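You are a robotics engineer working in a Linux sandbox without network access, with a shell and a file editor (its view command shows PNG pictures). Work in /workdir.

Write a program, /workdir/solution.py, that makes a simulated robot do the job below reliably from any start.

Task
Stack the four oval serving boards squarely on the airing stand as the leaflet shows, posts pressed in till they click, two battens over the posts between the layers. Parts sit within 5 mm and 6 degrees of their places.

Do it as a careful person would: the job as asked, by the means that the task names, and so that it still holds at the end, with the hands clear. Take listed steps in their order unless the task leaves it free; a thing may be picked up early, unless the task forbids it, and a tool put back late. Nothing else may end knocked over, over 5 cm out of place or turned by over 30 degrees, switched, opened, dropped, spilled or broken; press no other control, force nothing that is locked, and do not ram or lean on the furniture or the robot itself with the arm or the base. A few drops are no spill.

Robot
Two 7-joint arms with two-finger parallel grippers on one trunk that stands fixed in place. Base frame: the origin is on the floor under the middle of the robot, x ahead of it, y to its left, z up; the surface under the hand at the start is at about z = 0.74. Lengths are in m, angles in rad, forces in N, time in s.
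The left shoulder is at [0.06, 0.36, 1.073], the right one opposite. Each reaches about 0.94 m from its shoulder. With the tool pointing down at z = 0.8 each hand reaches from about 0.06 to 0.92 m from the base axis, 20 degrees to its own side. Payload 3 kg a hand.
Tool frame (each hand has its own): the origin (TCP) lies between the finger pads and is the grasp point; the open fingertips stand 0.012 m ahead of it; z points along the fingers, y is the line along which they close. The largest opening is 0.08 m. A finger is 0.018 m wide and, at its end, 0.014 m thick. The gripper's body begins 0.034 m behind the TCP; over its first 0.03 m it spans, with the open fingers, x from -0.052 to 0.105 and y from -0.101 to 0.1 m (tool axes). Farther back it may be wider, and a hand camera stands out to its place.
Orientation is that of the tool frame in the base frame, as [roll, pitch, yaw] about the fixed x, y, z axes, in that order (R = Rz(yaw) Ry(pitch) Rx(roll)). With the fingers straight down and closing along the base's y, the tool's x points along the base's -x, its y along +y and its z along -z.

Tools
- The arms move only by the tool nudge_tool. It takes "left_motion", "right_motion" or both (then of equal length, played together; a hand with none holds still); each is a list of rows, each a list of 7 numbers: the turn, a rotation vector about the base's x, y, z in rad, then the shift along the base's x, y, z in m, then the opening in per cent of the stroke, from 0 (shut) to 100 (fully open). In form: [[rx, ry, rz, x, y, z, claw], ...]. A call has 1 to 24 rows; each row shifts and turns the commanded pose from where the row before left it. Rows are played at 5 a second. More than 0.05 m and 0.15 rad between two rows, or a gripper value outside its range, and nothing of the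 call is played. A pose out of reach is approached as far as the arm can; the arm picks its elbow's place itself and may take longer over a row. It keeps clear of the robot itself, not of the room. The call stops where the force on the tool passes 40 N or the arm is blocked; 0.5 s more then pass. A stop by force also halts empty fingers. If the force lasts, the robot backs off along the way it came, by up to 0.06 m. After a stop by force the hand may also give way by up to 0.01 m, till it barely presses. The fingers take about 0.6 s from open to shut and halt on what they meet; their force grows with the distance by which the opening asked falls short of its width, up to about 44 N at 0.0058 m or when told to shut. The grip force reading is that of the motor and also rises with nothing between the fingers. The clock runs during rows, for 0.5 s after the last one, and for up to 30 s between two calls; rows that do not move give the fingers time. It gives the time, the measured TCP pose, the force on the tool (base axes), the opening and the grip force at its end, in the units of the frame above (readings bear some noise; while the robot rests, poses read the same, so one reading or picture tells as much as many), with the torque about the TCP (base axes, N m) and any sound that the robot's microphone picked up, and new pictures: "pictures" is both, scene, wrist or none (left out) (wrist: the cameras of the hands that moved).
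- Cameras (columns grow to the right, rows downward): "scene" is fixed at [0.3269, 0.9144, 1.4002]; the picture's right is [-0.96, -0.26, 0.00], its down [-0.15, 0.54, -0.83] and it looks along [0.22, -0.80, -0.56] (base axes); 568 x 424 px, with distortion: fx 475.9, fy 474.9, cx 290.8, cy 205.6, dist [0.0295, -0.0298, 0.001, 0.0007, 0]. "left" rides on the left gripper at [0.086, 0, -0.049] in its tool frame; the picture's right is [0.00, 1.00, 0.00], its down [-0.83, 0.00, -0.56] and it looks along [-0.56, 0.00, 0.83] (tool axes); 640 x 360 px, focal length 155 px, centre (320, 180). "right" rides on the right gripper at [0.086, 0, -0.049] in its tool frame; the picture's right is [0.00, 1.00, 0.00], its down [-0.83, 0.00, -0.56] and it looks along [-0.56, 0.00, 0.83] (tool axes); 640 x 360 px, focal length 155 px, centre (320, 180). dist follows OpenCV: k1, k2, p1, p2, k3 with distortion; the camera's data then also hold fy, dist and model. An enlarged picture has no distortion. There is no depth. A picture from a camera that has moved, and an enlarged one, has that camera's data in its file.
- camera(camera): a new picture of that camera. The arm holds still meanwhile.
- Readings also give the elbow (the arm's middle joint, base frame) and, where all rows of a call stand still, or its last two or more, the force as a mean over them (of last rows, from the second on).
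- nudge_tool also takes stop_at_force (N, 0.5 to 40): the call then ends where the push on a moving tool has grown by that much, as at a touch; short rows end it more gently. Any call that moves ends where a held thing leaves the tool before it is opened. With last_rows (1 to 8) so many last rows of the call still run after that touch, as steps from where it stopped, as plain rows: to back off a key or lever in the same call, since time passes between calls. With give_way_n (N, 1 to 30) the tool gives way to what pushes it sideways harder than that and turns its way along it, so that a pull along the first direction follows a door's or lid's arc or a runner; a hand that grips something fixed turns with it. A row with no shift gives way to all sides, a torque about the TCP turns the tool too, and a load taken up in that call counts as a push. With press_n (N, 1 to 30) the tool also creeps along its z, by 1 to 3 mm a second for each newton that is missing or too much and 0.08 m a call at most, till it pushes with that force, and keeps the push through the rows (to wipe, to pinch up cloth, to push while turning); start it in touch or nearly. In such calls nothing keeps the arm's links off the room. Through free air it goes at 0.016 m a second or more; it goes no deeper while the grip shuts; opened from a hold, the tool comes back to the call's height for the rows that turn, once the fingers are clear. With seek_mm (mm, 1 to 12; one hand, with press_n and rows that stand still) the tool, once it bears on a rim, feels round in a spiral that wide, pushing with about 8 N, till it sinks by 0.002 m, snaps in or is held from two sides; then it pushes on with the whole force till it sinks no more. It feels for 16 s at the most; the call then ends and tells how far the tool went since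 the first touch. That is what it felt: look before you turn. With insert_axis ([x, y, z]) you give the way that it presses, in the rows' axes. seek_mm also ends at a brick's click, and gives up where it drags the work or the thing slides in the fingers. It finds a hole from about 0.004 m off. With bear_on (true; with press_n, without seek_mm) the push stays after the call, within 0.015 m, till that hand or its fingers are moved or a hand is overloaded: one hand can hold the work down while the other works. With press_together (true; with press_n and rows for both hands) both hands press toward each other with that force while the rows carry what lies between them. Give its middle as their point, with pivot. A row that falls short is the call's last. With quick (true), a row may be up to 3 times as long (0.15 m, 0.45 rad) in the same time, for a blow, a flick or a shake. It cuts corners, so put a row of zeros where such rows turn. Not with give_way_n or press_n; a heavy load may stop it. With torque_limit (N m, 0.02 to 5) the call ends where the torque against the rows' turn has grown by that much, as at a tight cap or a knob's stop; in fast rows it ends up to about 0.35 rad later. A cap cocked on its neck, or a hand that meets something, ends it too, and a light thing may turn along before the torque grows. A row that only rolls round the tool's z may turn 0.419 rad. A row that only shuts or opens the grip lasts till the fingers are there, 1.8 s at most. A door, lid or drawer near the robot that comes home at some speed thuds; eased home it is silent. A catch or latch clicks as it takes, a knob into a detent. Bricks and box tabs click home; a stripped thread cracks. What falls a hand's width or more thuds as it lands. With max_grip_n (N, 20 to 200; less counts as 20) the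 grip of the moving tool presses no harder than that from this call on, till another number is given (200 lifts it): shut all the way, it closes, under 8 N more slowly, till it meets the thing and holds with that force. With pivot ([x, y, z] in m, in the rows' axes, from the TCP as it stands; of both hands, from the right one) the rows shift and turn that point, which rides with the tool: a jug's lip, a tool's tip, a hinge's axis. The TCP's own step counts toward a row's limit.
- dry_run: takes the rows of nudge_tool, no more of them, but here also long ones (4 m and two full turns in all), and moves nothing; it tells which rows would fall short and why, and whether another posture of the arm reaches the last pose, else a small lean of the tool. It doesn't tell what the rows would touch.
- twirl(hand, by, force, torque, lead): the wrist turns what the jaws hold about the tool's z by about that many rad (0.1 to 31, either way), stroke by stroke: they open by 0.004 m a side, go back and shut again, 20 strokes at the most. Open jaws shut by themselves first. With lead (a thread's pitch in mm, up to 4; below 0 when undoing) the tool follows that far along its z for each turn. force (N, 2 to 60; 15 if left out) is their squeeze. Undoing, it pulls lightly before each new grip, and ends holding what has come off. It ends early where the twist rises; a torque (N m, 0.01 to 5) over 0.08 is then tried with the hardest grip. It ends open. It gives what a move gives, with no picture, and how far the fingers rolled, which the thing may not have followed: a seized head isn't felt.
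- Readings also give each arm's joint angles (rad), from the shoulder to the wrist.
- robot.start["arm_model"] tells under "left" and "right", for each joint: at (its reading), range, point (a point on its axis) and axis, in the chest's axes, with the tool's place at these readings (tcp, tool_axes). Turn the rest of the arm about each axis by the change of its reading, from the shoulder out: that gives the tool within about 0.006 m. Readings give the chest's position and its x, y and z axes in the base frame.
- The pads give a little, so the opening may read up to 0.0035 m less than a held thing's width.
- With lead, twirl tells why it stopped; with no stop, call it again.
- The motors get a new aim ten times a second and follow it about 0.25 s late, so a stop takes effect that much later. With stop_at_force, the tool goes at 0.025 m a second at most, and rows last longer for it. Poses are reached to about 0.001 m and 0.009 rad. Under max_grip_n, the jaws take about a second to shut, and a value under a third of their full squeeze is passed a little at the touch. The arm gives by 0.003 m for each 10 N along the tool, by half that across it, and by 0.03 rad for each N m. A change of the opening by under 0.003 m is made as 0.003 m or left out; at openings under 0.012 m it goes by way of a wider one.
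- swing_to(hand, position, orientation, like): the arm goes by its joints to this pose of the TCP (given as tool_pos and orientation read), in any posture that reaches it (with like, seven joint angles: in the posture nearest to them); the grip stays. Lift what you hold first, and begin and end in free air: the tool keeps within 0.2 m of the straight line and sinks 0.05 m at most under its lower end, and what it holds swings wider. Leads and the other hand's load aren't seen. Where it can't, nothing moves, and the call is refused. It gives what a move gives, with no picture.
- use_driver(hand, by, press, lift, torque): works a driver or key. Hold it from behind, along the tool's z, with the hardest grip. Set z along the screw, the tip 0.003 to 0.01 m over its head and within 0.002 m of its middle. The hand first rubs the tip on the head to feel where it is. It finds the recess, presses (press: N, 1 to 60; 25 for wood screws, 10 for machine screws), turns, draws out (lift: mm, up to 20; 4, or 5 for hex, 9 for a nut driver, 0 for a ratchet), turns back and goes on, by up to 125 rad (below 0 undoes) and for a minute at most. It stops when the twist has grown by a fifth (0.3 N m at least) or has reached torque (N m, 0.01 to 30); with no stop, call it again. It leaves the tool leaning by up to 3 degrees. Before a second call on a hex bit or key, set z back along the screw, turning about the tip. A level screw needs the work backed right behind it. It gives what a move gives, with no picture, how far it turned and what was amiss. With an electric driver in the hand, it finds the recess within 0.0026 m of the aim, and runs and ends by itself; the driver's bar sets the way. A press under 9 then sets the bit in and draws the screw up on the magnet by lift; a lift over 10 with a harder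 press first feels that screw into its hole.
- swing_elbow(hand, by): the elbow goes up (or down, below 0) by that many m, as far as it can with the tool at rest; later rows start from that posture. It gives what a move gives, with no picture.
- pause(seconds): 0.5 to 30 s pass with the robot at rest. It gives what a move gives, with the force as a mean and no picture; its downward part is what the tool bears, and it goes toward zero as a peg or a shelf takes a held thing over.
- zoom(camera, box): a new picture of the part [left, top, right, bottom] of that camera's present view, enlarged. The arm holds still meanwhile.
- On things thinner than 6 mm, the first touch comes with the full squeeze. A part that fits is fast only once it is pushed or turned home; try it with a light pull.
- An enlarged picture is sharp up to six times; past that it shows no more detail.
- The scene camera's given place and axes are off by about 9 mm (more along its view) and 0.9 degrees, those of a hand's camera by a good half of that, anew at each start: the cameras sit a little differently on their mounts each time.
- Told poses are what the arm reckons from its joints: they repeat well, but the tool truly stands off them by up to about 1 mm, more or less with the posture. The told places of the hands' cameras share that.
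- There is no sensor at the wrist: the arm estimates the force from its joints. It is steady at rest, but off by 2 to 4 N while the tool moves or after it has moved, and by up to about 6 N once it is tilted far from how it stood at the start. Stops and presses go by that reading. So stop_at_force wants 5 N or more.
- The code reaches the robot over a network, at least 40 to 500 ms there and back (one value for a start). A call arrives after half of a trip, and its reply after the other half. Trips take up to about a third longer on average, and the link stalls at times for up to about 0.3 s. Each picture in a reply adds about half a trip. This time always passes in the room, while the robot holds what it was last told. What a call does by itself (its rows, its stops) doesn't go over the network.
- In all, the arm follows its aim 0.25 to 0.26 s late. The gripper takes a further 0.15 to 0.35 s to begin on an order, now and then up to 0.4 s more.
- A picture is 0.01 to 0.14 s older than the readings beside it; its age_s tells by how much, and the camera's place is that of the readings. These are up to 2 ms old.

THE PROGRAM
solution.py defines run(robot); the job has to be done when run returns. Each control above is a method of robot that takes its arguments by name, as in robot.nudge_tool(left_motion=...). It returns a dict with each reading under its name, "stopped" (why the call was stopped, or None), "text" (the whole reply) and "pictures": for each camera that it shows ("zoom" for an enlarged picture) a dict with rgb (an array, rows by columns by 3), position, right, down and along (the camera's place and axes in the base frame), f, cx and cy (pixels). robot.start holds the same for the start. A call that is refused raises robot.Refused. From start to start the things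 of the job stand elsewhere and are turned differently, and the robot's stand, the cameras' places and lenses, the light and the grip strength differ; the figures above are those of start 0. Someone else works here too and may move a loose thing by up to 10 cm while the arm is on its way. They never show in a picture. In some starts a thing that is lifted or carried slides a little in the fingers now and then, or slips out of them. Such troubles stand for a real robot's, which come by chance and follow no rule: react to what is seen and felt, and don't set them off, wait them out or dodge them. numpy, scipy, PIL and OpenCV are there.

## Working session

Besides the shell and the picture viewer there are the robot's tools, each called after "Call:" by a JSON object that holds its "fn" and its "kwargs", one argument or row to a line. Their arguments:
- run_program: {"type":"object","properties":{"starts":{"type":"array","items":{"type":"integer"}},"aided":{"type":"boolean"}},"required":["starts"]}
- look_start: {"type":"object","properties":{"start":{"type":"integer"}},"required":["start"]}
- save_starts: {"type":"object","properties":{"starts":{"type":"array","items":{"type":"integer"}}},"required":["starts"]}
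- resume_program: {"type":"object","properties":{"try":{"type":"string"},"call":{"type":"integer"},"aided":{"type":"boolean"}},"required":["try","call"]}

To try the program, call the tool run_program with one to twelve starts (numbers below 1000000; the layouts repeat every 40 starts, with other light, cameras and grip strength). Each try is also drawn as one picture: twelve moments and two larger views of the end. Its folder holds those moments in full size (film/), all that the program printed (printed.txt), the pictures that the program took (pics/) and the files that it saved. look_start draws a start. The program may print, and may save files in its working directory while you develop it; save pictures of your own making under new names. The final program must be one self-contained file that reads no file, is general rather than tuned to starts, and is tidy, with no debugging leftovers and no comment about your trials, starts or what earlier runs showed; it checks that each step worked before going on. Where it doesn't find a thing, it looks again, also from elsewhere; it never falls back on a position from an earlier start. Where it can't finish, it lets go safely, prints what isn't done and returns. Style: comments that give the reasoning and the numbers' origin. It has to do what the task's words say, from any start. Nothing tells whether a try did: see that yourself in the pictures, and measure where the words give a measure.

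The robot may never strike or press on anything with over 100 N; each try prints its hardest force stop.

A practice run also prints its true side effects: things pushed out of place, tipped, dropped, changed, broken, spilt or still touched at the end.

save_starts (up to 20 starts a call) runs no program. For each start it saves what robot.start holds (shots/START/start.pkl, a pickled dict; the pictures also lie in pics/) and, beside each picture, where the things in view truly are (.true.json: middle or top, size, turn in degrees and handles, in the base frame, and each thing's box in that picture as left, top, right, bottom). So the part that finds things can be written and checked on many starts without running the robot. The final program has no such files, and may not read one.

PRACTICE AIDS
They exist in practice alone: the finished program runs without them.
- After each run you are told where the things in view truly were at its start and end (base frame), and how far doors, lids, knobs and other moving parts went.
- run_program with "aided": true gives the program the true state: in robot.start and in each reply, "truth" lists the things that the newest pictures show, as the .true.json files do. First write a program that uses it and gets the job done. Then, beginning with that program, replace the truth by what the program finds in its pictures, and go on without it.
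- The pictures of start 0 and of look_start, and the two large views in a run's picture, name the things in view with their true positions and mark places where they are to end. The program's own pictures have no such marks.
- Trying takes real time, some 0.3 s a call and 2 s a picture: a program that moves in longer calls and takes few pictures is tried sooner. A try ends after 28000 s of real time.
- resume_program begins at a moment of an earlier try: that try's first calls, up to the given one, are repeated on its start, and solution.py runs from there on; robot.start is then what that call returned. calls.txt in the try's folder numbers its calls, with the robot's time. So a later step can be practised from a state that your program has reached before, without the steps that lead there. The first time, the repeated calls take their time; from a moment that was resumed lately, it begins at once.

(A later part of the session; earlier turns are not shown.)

```bash
cd /workdir && cat dev/p5_find.py dev/p6_stack.py
```

```text
# ----------------------------------------------------------------------------
# Finding things. Colours are in units of the table's grey.
# ----------------------------------------------------------------------------
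def is_blue(colour):
    return (colour[..., 2] > 1.12 * colour[..., 0]) & (colour[..., 2] > 0.25)


def is_pale_wood(colour):
    return (colour[..., 0] > 1.3 * colour[..., 2]) & (colour[..., 1] > 0.68 * colour[..., 0]) & (colour[..., 0] > 0.6)


# Kinds of hole: the height of the rim, the diameter and the material round it.
SOCKET = TABLE + RAIL_TOP, SOCKET_D, is_blue
BATTEN_HOLE = TABLE + BATTEN[2], BATTEN_HOLE_D, is_pale_wood
SOCKETS = np.column_stack([CORNERS, [RAIL_TOP] * 4])
BATTEN_HOLES = box((-HOLE_Y, HOLE_Y), (0,), (BATTEN[2] / 2,))


def peaks(score, floor, size):
    """Indices of the local maxima above a floor, the highest first."""
    score = score.astype(np.float32)
    found = np.argwhere((score > floor) & (score == cv2.dilate(score, np.ones((size, size), np.uint8))))
    return [tuple(index) for index in found[np.argsort(-score[tuple(found.T)])]]


def dark_spots(view, z, diameter, is_material):
    """Middles of round dark spots of this diameter in a material whose top is at height z."""
    grid = level_grid(flat(0.58, view.pose[1, 3], 0, z), 0.38, 0.42, diameter / 8)
    image = view.sample(view.balanced, grid)
    radius = np.hypot(*np.mgrid[-7:8, -7:8])
    disc, rim = (np.float32(m) / m.sum() for m in (radius < 3, (radius > 4.7) & (radius < 6.3)))
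    beside = cv2.filter2D(image, -1, rim)
    light = image.sum(2)
    # Against the dimmest part of the rim, so that edges and corners give nothing.
    dimmest = cv2.erode(cv2.GaussianBlur(light, (0, 0), 0.8), np.uint8(rim > 0))
    depth = (dimmest - cv2.filter2D(light, -1, disc)) / (beside.sum(2) + 0.05) * is_material(beside)
    return [grid[index] for index in peaks(depth, 0.12, 9)[:40]]


def hole_middle(view, guess, diameter):
    """The middle of a level round hole near the guess, from its rim; None if there is no such rim."""
    light = view.balanced.sum(2)
    out = ring(1, 0)
    middle = np.array(guess, float)
    for reach in (0.6, 0.4, 0.25):
        radii = diameter / 2 * np.linspace(1 - reach, 1 + reach, 61)
        profiles = view.sample(light, middle + out[:, None] * radii[:, None])
        rise = np.maximum(np.gradient(cv2.GaussianBlur(profiles, (7, 1), 0), axis=1), 0)
        rise = np.maximum(rise - 0.6 * rise.max(1, keepdims=True), 0) + 1e-9
        rim = rise @ radii / rise.sum(1)
        fit = least_squares(lambda p: out[:, :2] @ p[:2] + p[2] - rim, [0, 0, diameter / 2], loss="cauchy", f_scale=2e-4)
        middle[:2] += fit.x[:2]
    round_enough = np.percentile(np.abs(fit.fun), 70) < 0.0005 and abs(2 * fit.x[2] / diameter - 1) < 0.15
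    return middle if round_enough else None


def round_holes(view, z, diameter, is_material):
    middles = [hole_middle(view, spot, diameter) for spot in dark_spots(view, z, diameter, is_material)]
    return [middle for middle in middles if middle is not None]


def find_stand(view):
    """The empty stand, from its square of sockets; the outline then tells which way the rails run.
    Its height is left free in that fit, for the camera may not be calibrated yet."""
    spots = np.array(dark_spots(view, *SOCKET))
    best, most = None, 0.4
    for a, b in permutations(spots, 2):
        side = np.cross(UP, b - a)
        if abs(norm(side) - HOLE_X - HOLE_Y) < 0.012 and all(
                norm(spots - corner - side, axis=1).min() < 0.012 for corner in (a, b)):
            guess = flat(*(a + b + side)[:2] / 2, direction(b - a))
            pose, share = fit_shape([view], STAND_SHAPE, guess, [0.003, 0.003, 0.006, 0, 0, 0.03], [0.008, 0.005, 0.003])
            if share > most:
                best, most = at_height(pose, TABLE), share
    return best


def wood_mask(view):
    """Pale wood, also on a post's shaded side."""
    r, g, b = cv2.split(view.balanced)
    return np.uint8((r > 1.3 * b) & (g > 0.66 * r) & (r > 0.3))


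def tops_seen(view, shape, points):
    """For each point, how high the part of a shape is that the picture shows in its place; 0 where there is none."""
    tops = np.zeros(view.rgb.shape[:2], np.float32)
    for corners in sorted((corners for corners, _ in shape), key=lambda corners: corners[:, 2].max()):
        cv2.fillConvexPoly(tops, np.int32(cv2.convexHull(view.project(corners).astype(np.float32))), corners[:, 2].max())
    pixels = np.clip(np.round(view.project(points)), 0, view.size - 1).astype(int)
    return tops[pixels[..., 1], pixels[..., 0]]


def find_rods(views, middle, known, shape, radii, rod_through):
    """Loose posts or battens near a place, however they lie; radii are their least and greatest half width.
    A point of a rod's axis is well inside pale wood in every view in which no known part hides it. In two
    views at least that wood is no wider than the rod, and belongs neither to a known part nor to another rod."""
    grid = level_grid(flat(*middle[:2], 0), 0.26, 0.26, 0.004)
    grid = np.vstack([grid + z * UP for z in np.arange(radii[0], 0.19, 0.004)])
    possible, fresh = True, []
    for view in views:
        to_edge = cv2.distanceTransform(wood_mask(view), cv2.DIST_L2, 5)
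        size = 1 + 2 * round(radii[1] * view.f / 0.3)
        thickness = cv2.dilate(to_edge, cv2.getStructuringElement(cv2.MORPH_ELLIPSE, (size, size)))
        scale = np.maximum(view.depth(grid), 0.01) / view.f
        inside = view.sample(to_edge, grid, outside=1e9) * scale > radii[0] - 0.003
        hidden = tops_seen(view, known, grid) > grid[..., 2]
        possible &= inside | hidden
        fresh.append(inside & ~hidden & (view.sample(thickness, grid, outside=1e9) * scale < radii[1] + 0.002))
    points, fresh = grid[possible], np.array(fresh)[:, possible]
    rods, explained = [], [part for part in known if part[1] == "pale"]
    for _ in range(12):
        fresh &= np.array([tops_seen(view, explained, points) == 0 for view in views])
        points, fresh = points[fresh.sum(0) >= 2], fresh[:, fresh.sum(0) >= 2]
        if len(points) < 12:
            break
        near = longest_row(points)
        pose = rod_through(views, points[near], known)
        points, fresh = points[~near], fresh[:, ~near]
        if pose is not None:
            rods.append(pose)
            explained = placed(pose, shape)
    return rods


def find_posts(views, middle, known):
    return find_rods(views, middle, known, post_shape(0), (POST_R, POST_R), post_through)


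def find_any_battens(views, middle, known):
    return find_rods(views, middle, known, BATTEN_SHAPE, (BATTEN[2] / 2, norm(BATTEN[1:]) / 2), batten_through)


def longest_row(points):
    """Which of the points lie along the line, a post long at most, that they cover most of."""
    pairs = points[np.random.default_rng(0).integers(len(points), size=(1500, 2))]
    best, most = np.ones(len(points), bool), 0
    for a, b in pairs[np.abs(norm(pairs[:, 1] - pairs[:, 0], axis=1) - 0.09) < 0.06]:
        along = (points - (a + b) / 2) @ (b - a) / norm(b - a)
        aside = norm(np.cross(points - a, b - a), axis=1) / norm(b - a)
        covered = len(np.unique(np.round(along[(aside < 0.003) & (np.abs(along) < POST_LEN / 2)] / 0.005)))
        if covered > most:
            best, most = (aside < 0.006) & (np.abs(along) < 0.12), covered
    return best


def post_through(views, points, known):
    """The post along a row of points, or None. The width of the wood along the row tells where it ends
    and which end is the peg; a post that stands has its peg down, maybe hidden in the holder."""
    middle = points.mean(0)
    axis = np.linalg.svd(points - middle, full_matrices=False)[2][0]
    heights = np.arange(-0.016, POST_LEN + 0.016, 0.002)
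    profile = np.interp(heights, [0, PEG_LEN, PEG_LEN + 0.001, POST_LEN - 0.01, POST_LEN], [0.01, 0.01, 0.014, 0.014, 0.007], 0, 0)
    options = []
    for way in (way for way in (axis, -axis) if way[2] > -0.5):
        line, widths = middle + np.arange(-0.2, 0.2, 0.002)[:, None] * way, []
        for view in views:
            across = np.cross(way, middle - view.pose[:3, 3])
            strip = line[:, None] + np.linspace(-0.011, 0.011, 45)[:, None] * across / norm(across)
            widths.append(0.022 * view.sample(np.float32(wood_mask(view)), strip, outside=1).mean(1))
        misses = np.abs(sliding_window_view(np.minimum(np.min(widths, 0), 0.014), len(profile)) - profile)
        misses = misses[:, heights > (0.03 if way[2] > 0.5 else -1)].mean(1)
        options.append((misses.min(), line[misses.argmin()] - heights[0] * way, way))
    miss, foot, way = min(options, key=lambda option: option[0])
    guess = shift(*foot) @ turn("z", direction(way)) @ turn("y", 90 - direction([norm(way[:2]), way[2]]))
    pose, share = fit_post(views, guess, [0.006, 0.006, 0.004, 0.05, 0.05, 0])
    axis = post_axis(pose)
    rays = [axis[5] - view.pose[:3, 3] for view in views if view.shows(axis).all()]
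    from_the_side = sum(norm(np.cross(ray, pose[:3, 2])) > 0.45 * norm(ray) for ray in rays)
    if miss > 0.002 or share < 0.44 or from_the_side < 2 or not TABLE - 0.004 < axis[:, 2].min() < TABLE + RAIL_TOP + 0.015:
        return None
    return flat(*axis[-1, :2], 0, axis[0, 2]) if tilt(pose) < 1.5 else pose     # the fit is good to a degree


def post_axis(post):
    return apply(post, np.outer(np.linspace(0, POST_LEN, 11), UP))


def fit_post(views, guess, spread):
    """Of a post that stands, only the upper part shows against the table; its lean takes a few rounds to settle."""
    shape = placed(shift(z=-0.1), POST_SHAPE if tilt(guess) > FALLEN else post_shape(0.04))
    pose = guess @ shift(z=0.1)
    for _ in range(3):
        pose, share = fit_shape(views, shape, pose, spread, [0.006, 0.004, 0.002, 0.0015])
        if share < 0.35 or not 1.5 < tilt(pose) < FALLEN:
            break
    return pose @ shift(z=-0.1), share


def batten_through(views, points, known):
    """The batten along a row of points, or None; the row is at least as long as the wood between the holes.
    Its outline hardly tells which face is up, so the pose has a level y axis whichever way the holes run."""
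    def level_pose(middle, axis):
        return shift(*middle) @ turn("z", direction(axis)) @ turn("y", -direction([norm(axis[:2]), axis[2]]))

    def best_fit(guesses):
        return max((fit_shape(views, BATTEN_SHAPE, guess @ turn("x", roll), [0.01, 0.004, 0.004, 0.1, 0.03, 0.03],
                              [0.015, 0.008, 0.004, 0.002], in_front) for guess in guesses for roll in (0, 90)),
                   key=lambda fit: fit[1])

    middle = points.mean(0)
    line = level_pose(middle, np.linalg.svd(points - middle, full_matrices=False)[2][0])
    along = apply(inv(line), points)[:, 0]
    in_front = parts_above(known, middle[2])
    pose, _ = best_fit(line @ shift(x=x) for x in (along.mean(), along.min() + 0.08, along.max() - 0.08))
    pose, share = best_fit([level_pose(pose[:3, 3], pose[:3, 0])])
    if share < 0.57 or sum(view.shows(batten_points(pose)).all() for view in views) < 3:
        return None
    return level_pose(pose[:3, 3], pose[:3, 0])


def batten_points(pose):
    return apply(pose, box(np.linspace(-1, 1, 27), (-1, 0, 1), (0,)) * BATTEN / 2)


def flat_battens(views, known):
    """The known ones and those that two of the views agree on; a raised or slanting one shows elsewhere in each."""
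    battens = list(known)
    for a, b in combinations([pose for view in views for pose in find_battens(view)], 2):
        if apart(a, b) < 0.003 and all(apart(a, other) > 0.01 for other in battens):
            battens.append(a)
    return battens


def find_battens(view):
    """Battens that lie on the table, the nearest first: pairs of holes with pale wood between them."""
    spots = dark_spots(view, *BATTEN_HOLE)
    battens = []
    for a, b in combinations(spots, 2):
        if abs(norm(b - a) - 2 * HOLE_Y) < 0.008:
            guess = flat(*(a + b)[:2] / 2, direction(b - a), TABLE + BATTEN[2] / 2)
            strip = level_grid(guess @ shift(z=BATTEN[2] / 2), 0.07, 0.007, 0.007)
            if is_pale_wood(view.sample(view.balanced, strip)).mean() > 0.9:
                pose, share = fit_batten(view, guess)
                if share > 0.35:
                    battens.append(pose)
    return sorted(battens, key=lambda pose: pose[0, 3])


def fit_batten(view, guess, shape=BATTEN_SHAPE):
    return fit_shape([view], shape, guess, [0.003, 0.003, 0, 0, 0, 0.03], [0.005, 0.0025, 0.0015])


def leaflet_behind(view, batten):
    """The x of the leaflet's white foot, if that shows within 0.12 m behind a batten; else None."""
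    grid = level_grid(flat(*batten[:2, 3], 0), 0.12, 0.06, 0.002)
    colours = view.sample(view.balanced, grid)
    neutral = (colours[..., 0] < 1.2 * colours[..., 2]) & (colours[..., 2] > 0.3)
    if not neutral[:, :60].any():
        return None
    white = neutral & (colours[..., 2] > 1.35 * np.median(colours[:, :60, 2][neutral[:, :60]]))
    beyond = grid[0, 68:, 0][white[:, 68:].mean(0) > 0.25]
    return beyond[0] if len(beyond) > 2 else None


def on_edge(x, y, yaw):
    """A board in the rack: its y is up, and its large face looks to the right of the yaw."""
    return flat(x, y, yaw, RACK_MIDDLE) @ turn("x", 90)


def find_boards(views):
    """Boards on edge in the rack, the nearest first. A board's middle plane is dark wood in every
    view, and the air beside it and beyond its ends is not."""
    cell, reach = 0.003, 64
    grid = level_grid(flat(0.64, 0.42, 0, RACK_MIDDLE), 0.42, 0.42, cell)
    slices = []
    for height, half in ((0.068, 0.07), (0.05, 0.125), (0.02, 0.148)):
        darkness = [view.sample(view.tones["dark"], grid + height * UP, outside=-1) for view in views]
        slices.append((np.clip((np.min(darkness, 0) + 0.55) / 0.25, 0, 1), half))
    y, x = np.mgrid[-reach:reach + 1, -reach:reach + 1] * cell
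    yaws, scores = np.arange(-180, 0, 2.0), []
    for yaw in np.radians(yaws):
        along, across = np.abs(x * np.cos(yaw) + y * np.sin(yaw)), np.abs(y * np.cos(yaw) - x * np.sin(yaw))
        score = 0
        for dark, half in slices:
            wood = (along < half) & (across < 0.004)
            sides = (along < half) & (np.abs(across - RACK_PITCH / 2) < 0.004)
            ends = (np.abs(along - 0.18) < 0.01) & (across < 0.004)
            score += cv2.filter2D(dark, -1, np.float32(wood / wood.sum() - 0.4 * sides / sides.sum() - 0.2 * ends / ends.sum()))
        scores.append(score / len(slices))
    boards = []
    for index in peaks(np.max(scores, 0) * (grid[..., 0] > TABLE_EDGE + 0.03), 0.55, 7)[:16]:
        guess = on_edge(*grid[index][:2], yaws[np.argmax([score[index] for score in scores])])
        # The boards stand in one row, side by side with the one that shows best.
        offsets = [inv(other) @ guess for other in boards]
        if all(d[0, 0] > 0.98 and abs(d[0, 3]) < 0.08 and 0.04 < abs(d[2, 3]) < LAYERS * RACK_PITCH for d in offsets):
            boards.append(guess)
    return sorted(boards, key=lambda pose: pose[0, 3])


def fit_board_on_edge(view, guess):
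    """From above a board is a dark stripe, whose long sides tell little about where it ends. So the
    sides are fitted first, then the place along them is searched at which both ends show."""
    spread = [0.003, 0, 0.006, 0.005, 0.05, 0]
    pose, _ = fit_shape([view], BOARD_SHAPE, guess, spread, [0.02, 0.014, 0.007])

    def ends_show(T):
        points, normals, colours = outline(view, placed(T, BOARD_SHAPE) + view.fingers, spacing=1.0)
        way = view.project(points + 0.001 * T[:3, 0]) - view.project(points)
        facing, pixels = np.sum(normals * way, 1) / norm(way, axis=1), view.project(points)[:, None]
        return sum(np.clip(tone_falls(view, pixels[end], width * normals[end], colours[end]), -0.3, 0.3).mean()
                   for end in (facing > 0.7, facing < -0.7) for width in (2, 5) if end.any())

    pose = max((pose @ shift(x=x) for x in np.arange(-0.07, 0.07, 0.002)), key=ends_show)
    return fit_shape([view], BOARD_SHAPE, pose, [0.01, *spread[1:]], [0.007, 0.005, 0.003, 0.002])


# ----------------------------------------------------------------------------
# The stack as far as it is built
# ----------------------------------------------------------------------------
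def post_place(k):
    return shift(*CORNERS[k], RAIL_TOP - PEG_LEN)


def board_place(k):
    return shift(z=level(k) + BOARD[2] / 2)


def batten_place(k):
    return flat(HOLE_X if k % 2 else -HOLE_X, 0, 90, level(k // 2 + 1) - BATTEN[2] / 2)


class Stack:
    """Where the stand is and how many parts of each kind are in their places on it."""

    def __init__(self, pose):
        self.pose = pose
        self.posts = self.boards = self.battens = 0

    def middle(self):
        return apply(self.pose, [0, 0, level(self.boards)])

    def next_post(self):
        return self.pose @ post_place(self.posts)

    def shape(self):
        """In the stand's frame, from the bottom up, so that upper parts hide lower ones."""
        shape = list(STAND_SHAPE)
        for layer in range(self.boards):
            shape += placed(board_place(layer), BOARD_SHAPE)
            for k in range(2 * layer, min(self.battens, 2 * layer + 2)):
                shape += placed(batten_place(k), BATTEN_SHAPE)
        for k in range(self.posts):
            covered = level((self.battens + 1 - k % 2) // 2) - RAIL_TOP
            shape += placed(post_place(k), post_shape(PEG_LEN + covered))
        return shape

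    def placed_shape(self):
        return placed(self.pose, self.shape())

    def post_obstacles(self):
        return [(self.pose @ post_place(k), POST_R, POST_R, POST_TOP) for k in range(self.posts)]

    def board_obstacles(self):
        top = TABLE + level(self.boards - 1) + BOARD[2]
        return [(self.pose, *half, top) for half in ((0.112, 0.077), (0.146, 0.06), (0.16, 0.03)) if self.boards]

    def obstacles(self):
        battens = batten_obstacles(self.pose @ batten_place(k) for k in range(self.battens))
        stand = [(self.pose @ shift(*points.mean(0)), *np.ptp(points, axis=0)[:2] / 2, TABLE + points[:, 2].max())
                 for points, _ in STAND_SHAPE]
        return stand + self.post_obstacles() + self.board_obstacles() + battens

    def refit(self, eye, view, in_front=(), top_board=True):
        """Measure the stand's place anew, since it may have been moved. Under 30 per cent of the
        outline on an edge is what chance gives; the stand is then searched for in a whole picture."""
        shape = [(points, colour if top_board or colour != "dark" else None) for points, colour in self.shape()]

        def fit(view, guess):
            spread = [0.003, 0.003, 0, 0, 0, 0.02]
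            pose, share = fit_shape([view], shape, guess, spread, [0.006, 0.004, 0.003], in_front)
            return share, fit_shape([view], shape, pose, spread, [0.0015], in_front)[0]

        share, pose = fit(view, self.pose)
        if share < 0.4:
            view = eye.look()
            share, pose = max((share, pose), fit(view, search_shape(view, self.shape(), self.pose)), key=lambda f: f[0])
        if share < 0.3:
            raise Trouble("the stand is not to be seen")
        self.pose = pose


def loose_post_obstacles(posts):
    """Standing or leaning posts, with 4 mm to spare; a lying one would only roll aside."""
    return [(shift(*point), POST_R + 0.004, POST_R + 0.004, point[2] + 0.004)
            for pose in posts if tilt(pose) < FALLEN for point in post_axis(pose)]


def holder_obstacles(posts):
    """From two or more that stand in it. They are taken from the left, and the last stands 25 mm from its end."""
    row = sorted((pose[:3, 3] for pose in posts if tilt(pose) < 5 and pose[2, 3] < TABLE + 0.015), key=lambda foot: foot[1])
    return [(flat(*row[0][:2], direction(row[-1] - row[0])) @ shift(x=0.075), 0.1, 0.028, TABLE + 0.022)] if row[1:] else []


def way_out(points, axis, boards, radius=0.0):
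    """The least shift along its axis that gets a part out from under boards."""
    return axis * next((x for x in sorted(np.arange(-12, 13) / 100, key=abs)
                        if clearance(points + x * axis, boards) > radius + 0.004), 0)


def batten_obstacles(battens):
    """Each in quarters, as it may slant."""
    quarters = [pose @ shift(x=k * BATTEN[0] / 8) for pose in battens for k in (-3, -1, 1, 3)]
    return [(flat(*T[:2, 3], direction(T[:, 0])), BATTEN[0] / 8, BATTEN[1] / 2, T[2, 3] + BATTEN[2] / 2) for T in quarters]


def leaflet_obstacles(foot):
    """It leans back by 30 degrees; in steps, as high as the gripper's body comes near it."""
    return [(flat(foot + z * np.tan(np.radians(30)) + 0.2, 0, 0), 0.2, 1, TABLE + z + 0.004) for z in np.arange(0, 0.12, 0.008)]


def rack_obstacles(boards):
    return [(pose @ turn("x", -90), half, BOARD[2] / 2, RACK_MIDDLE + top)
            for pose in boards for half, top in ((0.112, 0.077), (0.146, 0.06), (0.16, 0.03))]
```

```bash
cd /workdir && sed -n 1,330p dev/p7_job.py
```

```text
# ----------------------------------------------------------------------------
# The job
# ----------------------------------------------------------------------------
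POST_GRIP = 0.141                   # above the peg's end: the fingers take the top 30 mm, the palm clears the top
BATTEN_GRIP = 0.045                 # off the middle, so that the high end of the camera's stalk comes over a post
LAY_TILT = 22                       # leaves room for the lower finger to open
LAY_YAW = 2.5                       # drawing that finger out turns the board by about this
TURNING = [0.55, 0.36, 1.17]        # where a board is turned flat, 12 cm over the rack and the posts
TRIES = 8
# Where a finger can push a laid board, and the rim's outward direction there.
FLANKS = [np.array([[x * BOARD[0] / 2, y * BOARD[1] / 2, 0.008], [x, y, 0]]) for x, y in ((1, 0), (-1, 0), (0, 1), (0, -1))]
SHOULDERS = [np.array([[0.128, 0.0575, 0.008], [0.35, 0.937, 0]]) * [x, y, 1] for x, y in product((1, -1), repeat=2)]


class Job:
    def __init__(self, robot):
        readings = dict(robot.start)
        self.left, self.right = self.arms = [Arm(robot, side, readings) for side in ("left", "right")]
        self.eyes = {arm: Eye(arm, readings["pictures"][arm.side]) for arm in self.arms}
        self.stack = self.working = None
        self.expected = []          # where the next posts, later the next boards, were last seen
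        self.rack = []              # the boards that are left, as obstacles
        self.holder = []            # the posts' holder, as an obstacle
        self.leaflet = []           # the x of its foot, as seen in each picture of the battens
        self.laid_out = []          # where posts, later battens, have been laid to be taken anew
        self.blocked = []           # grips at which the hand met something
        self.carrier = None         # the arm that holds a part
        self.held = self.source = self.width = None     # that part in the tool frame, where it lay, its width
        self.held_well = False      # whether it is held so that it can go on the stack
        self.troubled = False       # whether an attempt at the present step has failed
        self.upright = None         # how to swing a board back on edge: the hand's pose after, before, its joints before
        self.flip = 0               # which way round the held batten is to lie

    # Handling any part

    def use(self, arm):
        """One arm works at a time."""
        for other in self.arms:
            if other is not arm:
                other.park()
        self.working = arm
        return arm, self.eyes[arm]

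    def feel_down(self, arm, goal, grip):
        """Gently, since not everything on the table is known; a grip that proves blocked is remembered."""
        if arm.feel(goal, step=0.003) > 0.003:
            self.blocked.append(grip)
            raise Trouble("the hand met something on the way down")

    def is_blocked(self, grip):
        return any(apart(grip, other) < 0.04 and norm(between(grip, other)[0]) < 0.2 for other in self.blocked)

    def close_on(self, arm, grip, part, widths, way=UP):
        """The last 35 mm go straight down to the part, which has one of the given widths."""
        self.feel_down(arm, shift(*0.035 * way) @ grip, grip)
        self.feel_down(arm, grip, grip)
        gap = arm.gap
        arm.grip(0)
        self.width = next((width for width in widths if arm.holds(width)), None)
        if self.width is None:
            arm.grip(gap)
            raise Trouble("the grip missed")
        self.carrier, self.held, self.source, self.held_well = arm, inv(arm.pose) @ part, part, False

    def draw_out(self, way):
        """Draw the part just gripped out from under boards, a little off the table."""
        if norm(way):
            self.source = shift(*way) @ self.source
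            up = shift(z=0.004) @ self.carrier.aim
            self.carrier.move(up, shift(*way) @ up, step=0.01)

    def see_held(self, views, shape, spread, reaches):
        """Measure the held part's place anew; tells how far it has slid (m) and turned (degrees) in the fingers."""
        arm = self.carrier
        if not arm.holds(self.width):
            raise Trouble("a part has slipped out")
        pivot = arm.pose @ self.held
        pivot[:3, 3] = arm.pose[:3, 3]
        local = inv(pivot) @ arm.pose @ self.held
        pose, share = fit_shape(views, placed(local, shape), pivot, spread, reaches)
        if share < 0.3:
            raise BadGrip("a part is not to be seen in the fingers")
        self.held = inv(arm.pose) @ pose @ local
        spin, way = between(pivot, pose)
        return norm(way), np.degrees(norm(spin))

    def let_go(self, gap):
        self.carrier.grip(gap)
        self.carrier = self.upright = None

    def put_down(self, place):
        """Set the held part down at a place, as far as it goes, and take the hand away."""
        arm, goal = self.carrier, place @ inv(self.held)
        if self.upright:
            arm.move(at_height(arm.aim, TURNING[2]), self.upright[0], step=0.02)
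            if not arm.swing(*self.upright[1:]):
                raise Trouble("the arm finds no way to turn a board back on edge")
            self.upright = None
        if norm((goal - arm.aim)[:2, 3]) > 0.004:
            arm.travel(shift(z=0.075) @ goal, HIGH, step=0.03)
        arm.feel(shift(z=-0.002) @ goal)
        self.let_go(self.width + 0.012)
        arm.rise(CRUISE)

    def roomy(self, options, obstacles, also=np.eye(4)):
        """Of some (pose, gap), those that an arm reaches with room round its hand, also when the
        pose is moved as given; as (arm, pose, gap), the roomiest first."""
        def room(arm, T, gap):
            return min(clearance(arm.outside(pose, gap), obstacles + self.rack) for pose in (T, also @ T))

        rated = [(min(room(arm, T, gap), 0.015), (arm, T, gap))
                 for arm in sorted(self.arms, key=lambda arm: arm is not self.working) for T, gap in options
                 if arm.can_take(T, also @ T, at_height(T, CRUISE))]
        return [choice for room, choice in sorted(rated, key=lambda option: -option[0]) if room >= 0.003]

    def ready(self, choices):
        """The first of the roomy choices, with its arm made ready."""
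        if not choices:
            raise Trouble("there is no room for the hand")
        self.use(choices[0][0])
        return choices[0]

    # Getting to know the scene

    def find_stand(self):
        arm, eye = self.use(self.left)
        for y in (0.15, 0.0, 0.3):
            eye.go_over([0.6, y, TABLE], 0.4)
            view = eye.look()
            eye.learn_grey(view)
            pose = find_stand(view)
            if pose is not None:
                eye.calibrate([pose], SOCKETS, SOCKET)
                middle = apply(pose, [0, 0, RAIL_TOP])
                arm.park()
                eye.go_over(middle, 0.3)
                pose = find_stand(eye.look(around(middle, 0.17)))
            if pose is not None:
                # Of the two equal ways round, the one whose -y side the left hand comes to best.
                self.stack = Stack(pose @ turn("z", 180 * (abs(wrap(direction(pose[:, 1]) - 40)) > 90)))
                return
        raise Trouble("the stand was not found")

    def calibrate_right_camera(self):
        self.laid_out = []
        self.eyes[self.right].calibrate(self.look_for_battens(), BATTEN_HOLES, BATTEN_HOLE)
        self.leaflet = []
        self.right.park()

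    # Posts

    def look_for_posts(self):
        """The loose posts. One in the next socket comes first, then those that lean, as they may rest against the others.
        They are sought behind the stand, then all round it, and more steeply for one that lies behind something."""
        places = [(apply(self.stack.pose, [0, 0, 0.07]) + [x, y, 0], lean) for x, y, lean in (
            (0.18, 0.03, 20), (0.18, 0.15, 20), (0.18, -0.08, 20), (0.13, 0.15, 5), (0.13, -0.08, 5), (-0.08, 0.15, 5), (-0.08, -0.1, 5))]
        for target, lean in [(pose[:3, 3], 10) for pose in self.laid_out] + places:
            views = self.eyes[self.left].look_round(target, (50, 17, -17, -50) if lean == 20 else (80, 25, -25, -80), lean)
            posts = find_posts(views, target, self.stack.placed_shape())
            if posts:
                self.holder = holder_obstacles(posts) or self.holder
                return sorted(posts, key=lambda pose: (apart(pose, self.stack.next_post()) > 0.02, -tilt(pose), -pose[1, 3]))
            self.laid_out = []
        raise Trouble("no post was found")

    def round_post(self, others):
        """What is in the way of a hand that takes a post."""
        return self.stack.obstacles() + self.rack + self.holder + loose_post_obstacles(others) + [(np.eye(4), 2, 2, TABLE)]

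    def fits_in(self, grip, obstacles):
        arm = self.left
        return (tilt(grip) > 125 and not self.is_blocked(grip) and arm.can_take(grip, shift(z=0.06) @ grip)
                and min(clearance(arm.outside(shift(z=z) @ grip, 0.024), obstacles) for z in (0, 0.03)) > 0.001)

    def post_grips(self, post, obstacles, turns, leans, places):
        """Grips with room round the hand, as (turn about the post's axis, hand in the frame so turned).
        The fingertips can take a lying post up to 11 mm above its axis."""
        out = shift(*way_out(post_axis(post), post[:3, 2], self.rack, POST_R))
        for raised, lean, along, by in product((0, 0.004, 0.008, 0.011), leans, places, turns):
            frame = post @ turn("z", by)
            grip = shift(z=raised) @ frame @ hand_down([0, 0, along], 0, lean)
            if self.fits_in(grip, obstacles) and self.fits_in(out @ grip, obstacles):
                yield by, inv(frame) @ grip

    def standing_grip(self, post, obstacles):
        """The most upright grip that also reaches the socket, or None; beyond 50 degrees the camera loses sight of the peg."""
        arm, socket = self.left, self.stack.next_post()[:3, 3]
        socket = flat(*socket[:2], arm.bearing(socket), socket[2] + 0.05)
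        turns = sorted(range(0, 360, 15), key=lambda by: abs(wrap(heading_of(post @ turn("z", by)) - arm.bearing(post[:3, 3]))))
        grips = self.post_grips(post, obstacles, turns, (15, 25, 35, 50), (POST_GRIP,))
        return next(((post @ turn("z", by), local) for by, local in grips if arm.can_take(socket @ local)), None)

    def laying_grip(self, post, obstacles):
        """Any grip on a fallen post that can lay it between the stand and the table's edge, where there is
        room to see which end is its peg and for a standing grip; as (post, hand in its frame, spot), or None."""
        spots = [flat(TABLE_EDGE + x, self.stack.pose[1, 3], way, TABLE + POST_R) @ turn("y", 90) @ shift(z=-POST_LEN / 2)
                 for x, way in ((0.05, -90), (0.075, -60), (0.075, -120), (0.075, 60), (0.075, 120), (0.05, 90))]
        spots = [spot for spot in spots if self.standing_grip(spot, obstacles)]
        for by, local in self.post_grips(post, obstacles, (0, 180), (90, -90, 75, -75, 105, -105, 60, -60, 120, -120),
                                         (0.08, 0.11, 0.05, 0.14, 0.025)):
            for spot in spots:
                if self.fits_in(shift(z=0.004) @ spot @ turn("z", by) @ local, obstacles):
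                    return post @ turn("z", by), local, spot @ turn("z", by)
        return None

    def take_post(self):
        """A fallen post that there is no room at is left till the others are out of its way."""
        eye = self.use(self.left)[1]
        for _ in range(4):
            posts = self.expected or self.look_for_posts()
            if max(map(tilt, posts)) > FALLEN and not self.rack:
                self.rack = rack_obstacles(self.look_for_boards(eye))
            for k, post in enumerate(posts):
                self.expected = posts[:k] + posts[k + 1:]
                obstacles = self.round_post(self.expected)
                ready = tilt(post) < FALLEN or any(apart(post, spot) < 0.15 for spot in self.laid_out)
                grip = ready and self.standing_grip(post, obstacles)
                if grip:
                    return self.lift_post(*grip)
                grip = self.laying_grip(post, obstacles)
                if grip:
                    self.lift_post(*grip[:2])
                    self.put_down(grip[2])
                    self.laid_out, self.expected = [grip[2] @ shift(z=POST_LEN / 2)], []
                    break
            else:
                break
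        raise Trouble("no post can be taken")

    def lift_post(self, post, local):
        arm, closing = self.left, (post @ local)[:3, 1]
        way = UP - closing * closing[2]         # down between the open fingers, however the post leans
        above = shift(*0.06 * way) @ post @ local
        stands, slants = tilt(post) < FALLEN, tilt(post) > 1
        arm.travel(at_height(above, max(above[2, 3], CRUISE - 0.05)), gap=0.03 if stands else 0.024)
        self.feel_down(arm, above, post @ local)
        view = self.eyes[arm].look(post_axis(post)[:, None] + around([0, 0, 0], 0.025))
        seen, share = fit_post([view], post, [0.005 * stands, 0.005, 0, 0.05 * slants, 0.05 * slants * stands, 0])
        if share < (0.4 if stands else 0.33):   # a fallen one may lie along something of its own colour
            self.blocked.append(post @ local)
            raise Trouble("a post is no longer where it was")
        self.close_on(arm, seen @ local, seen, [2 * POST_R], way)
        self.draw_out(way_out(post_axis(seen), seen[:3, 2], self.rack, POST_R))
        # The jaws close further once a post has slid 21 mm, to its tapered top; its peg is then still in the holder.
        full = arm.opening
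        arm.move(shift(*0.026 * way) @ arm.aim, step=0.01)
        if arm.opening < full - 0.0007:
            self.let_go(0.03)
            raise Trouble("a post has slid in the fingers")

    def carry_post(self, goal):
        """Low, so that it does not fall far if it slips out; over the other posts where they may be in the way."""
        arm = self.carrier
        way = arm.route(goal, goal[2, 3])
        axes = [post_axis(T @ self.held) for T in [arm.aim] + way]
        swept = np.reshape([np.linspace(a, b, 50) for a, b in zip(axes, axes[1:])], (-1, 3))
        obstacles = self.stack.post_obstacles() + loose_post_obstacles(self.expected) + self.rack
        if self.stack.posts + len(self.expected) == len(CORNERS) - 1 and clearance(swept, obstacles) > POST_R + 0.008:
            arm.move(*way, step=0.03)
        else:
            arm.travel(goal, HIGH)

    def put_post(self):
        arm, eye = self.use(self.left)

        def socket():
            return apply(self.stack.pose, SOCKETS[self.stack.posts])

        def over(back, up):
            return flat(*hole[:2], arm.bearing(hole), hole[2] + up) @ shift(x=back) @ inv(self.held)

        def see_peg():
            """The peg stands on the rail, so its height is known and a picture tells the rest."""
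            self.held = inv(arm.pose) @ at_height(arm.pose @ taken, hole[2])
            views = [eye.look(), eye.look(around(hole, 0.02, above=0.02))]
            self.see_held(views, POST_SHAPE, [0.002, 0.001, 0, 0.01, 0.05, 0], [0.012, 0.005, 0.002, 0.001])
            return views[1]

        hole, taken = socket(), self.held
        self.carry_post(arm.within_reach(hand_down(hole + (POST_GRIP + 0.035) * UP, arm.bearing(hole), 15)))
        self.stack.refit(eye, eye.look(around(self.stack.middle(), 0.15)), placed(arm.pose @ self.held, POST_SHAPE))
        hole = socket()

        # Set the peg on the rail just behind its socket. That tells how far the post may have slid,
        # and the two show in one picture, so the camera's errors cancel.
        if apart(arm.aim, over(0.012, 0.035)) > 0.03:
            self.carry_post(over(0.012, 0.035))
        arm.move(over(0.012, 0.035))
        if not arm.feel(over(0.012, -0.02), force=6):
            raise Trouble("the peg does not meet the rail")
        hole = hole_middle(see_peg(), hole, SOCKET_D)
        if hole is None:
            raise Trouble("the socket is not to be seen")
        for back in (0, 0, 0.001, -0.001, 0.002, -0.002):       # a picture tells least along its line of sight
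            arm.move(shift(z=0.005) @ arm.aim, step=0.01)
            arm.move(over(back, 0.004), step=0.01)
            arm.trim(self.held[:3, 3], (over(back, 0.003) @ self.held)[:3, 3])
            arm.feel(shift(z=-0.01) @ arm.aim, force=6)
            if (arm.pose @ self.held)[2, 3] < hole[2] - 0.004:
                break
            see_peg()
        else:
            raise Trouble("a peg does not find its socket")

        # A push fit takes up to 25 N. The way allows for a post that gives in the fingers till its
        # top meets the palm (34 mm), and for the arm's own give of 3 mm for each 10 N.
        arm.heard = ""
        for force in (30, 38):
            if "snap" not in arm.heard:
                arm.run([at_height(arm.aim, POST_TOP - 0.044)], 0.002, stop_at_force=force)
        self.let_go(0.04)
        if "snap" not in arm.heard:             # it stands in the socket and is taken anew from there
            self.laid_out = [self.stack.next_post() @ shift(z=POST_LEN / 2)]
            raise Trouble("a post does not click")
        self.stack.posts += 1
        arm.move(at_height(arm.aim, CRUISE))

    # Boards

    def look_for_boards(self, eye):
        for y in self.stack.pose[1, 3] + np.array([0.36, 0.28, 0.44]):
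            views = []
            for x in (0.56, 0.72):
                eye.go_over([x, y, RACK_MIDDLE], 0.36)
                views.append(eye.look())
            boards = find_boards(views)
            if boards:
                return boards
```

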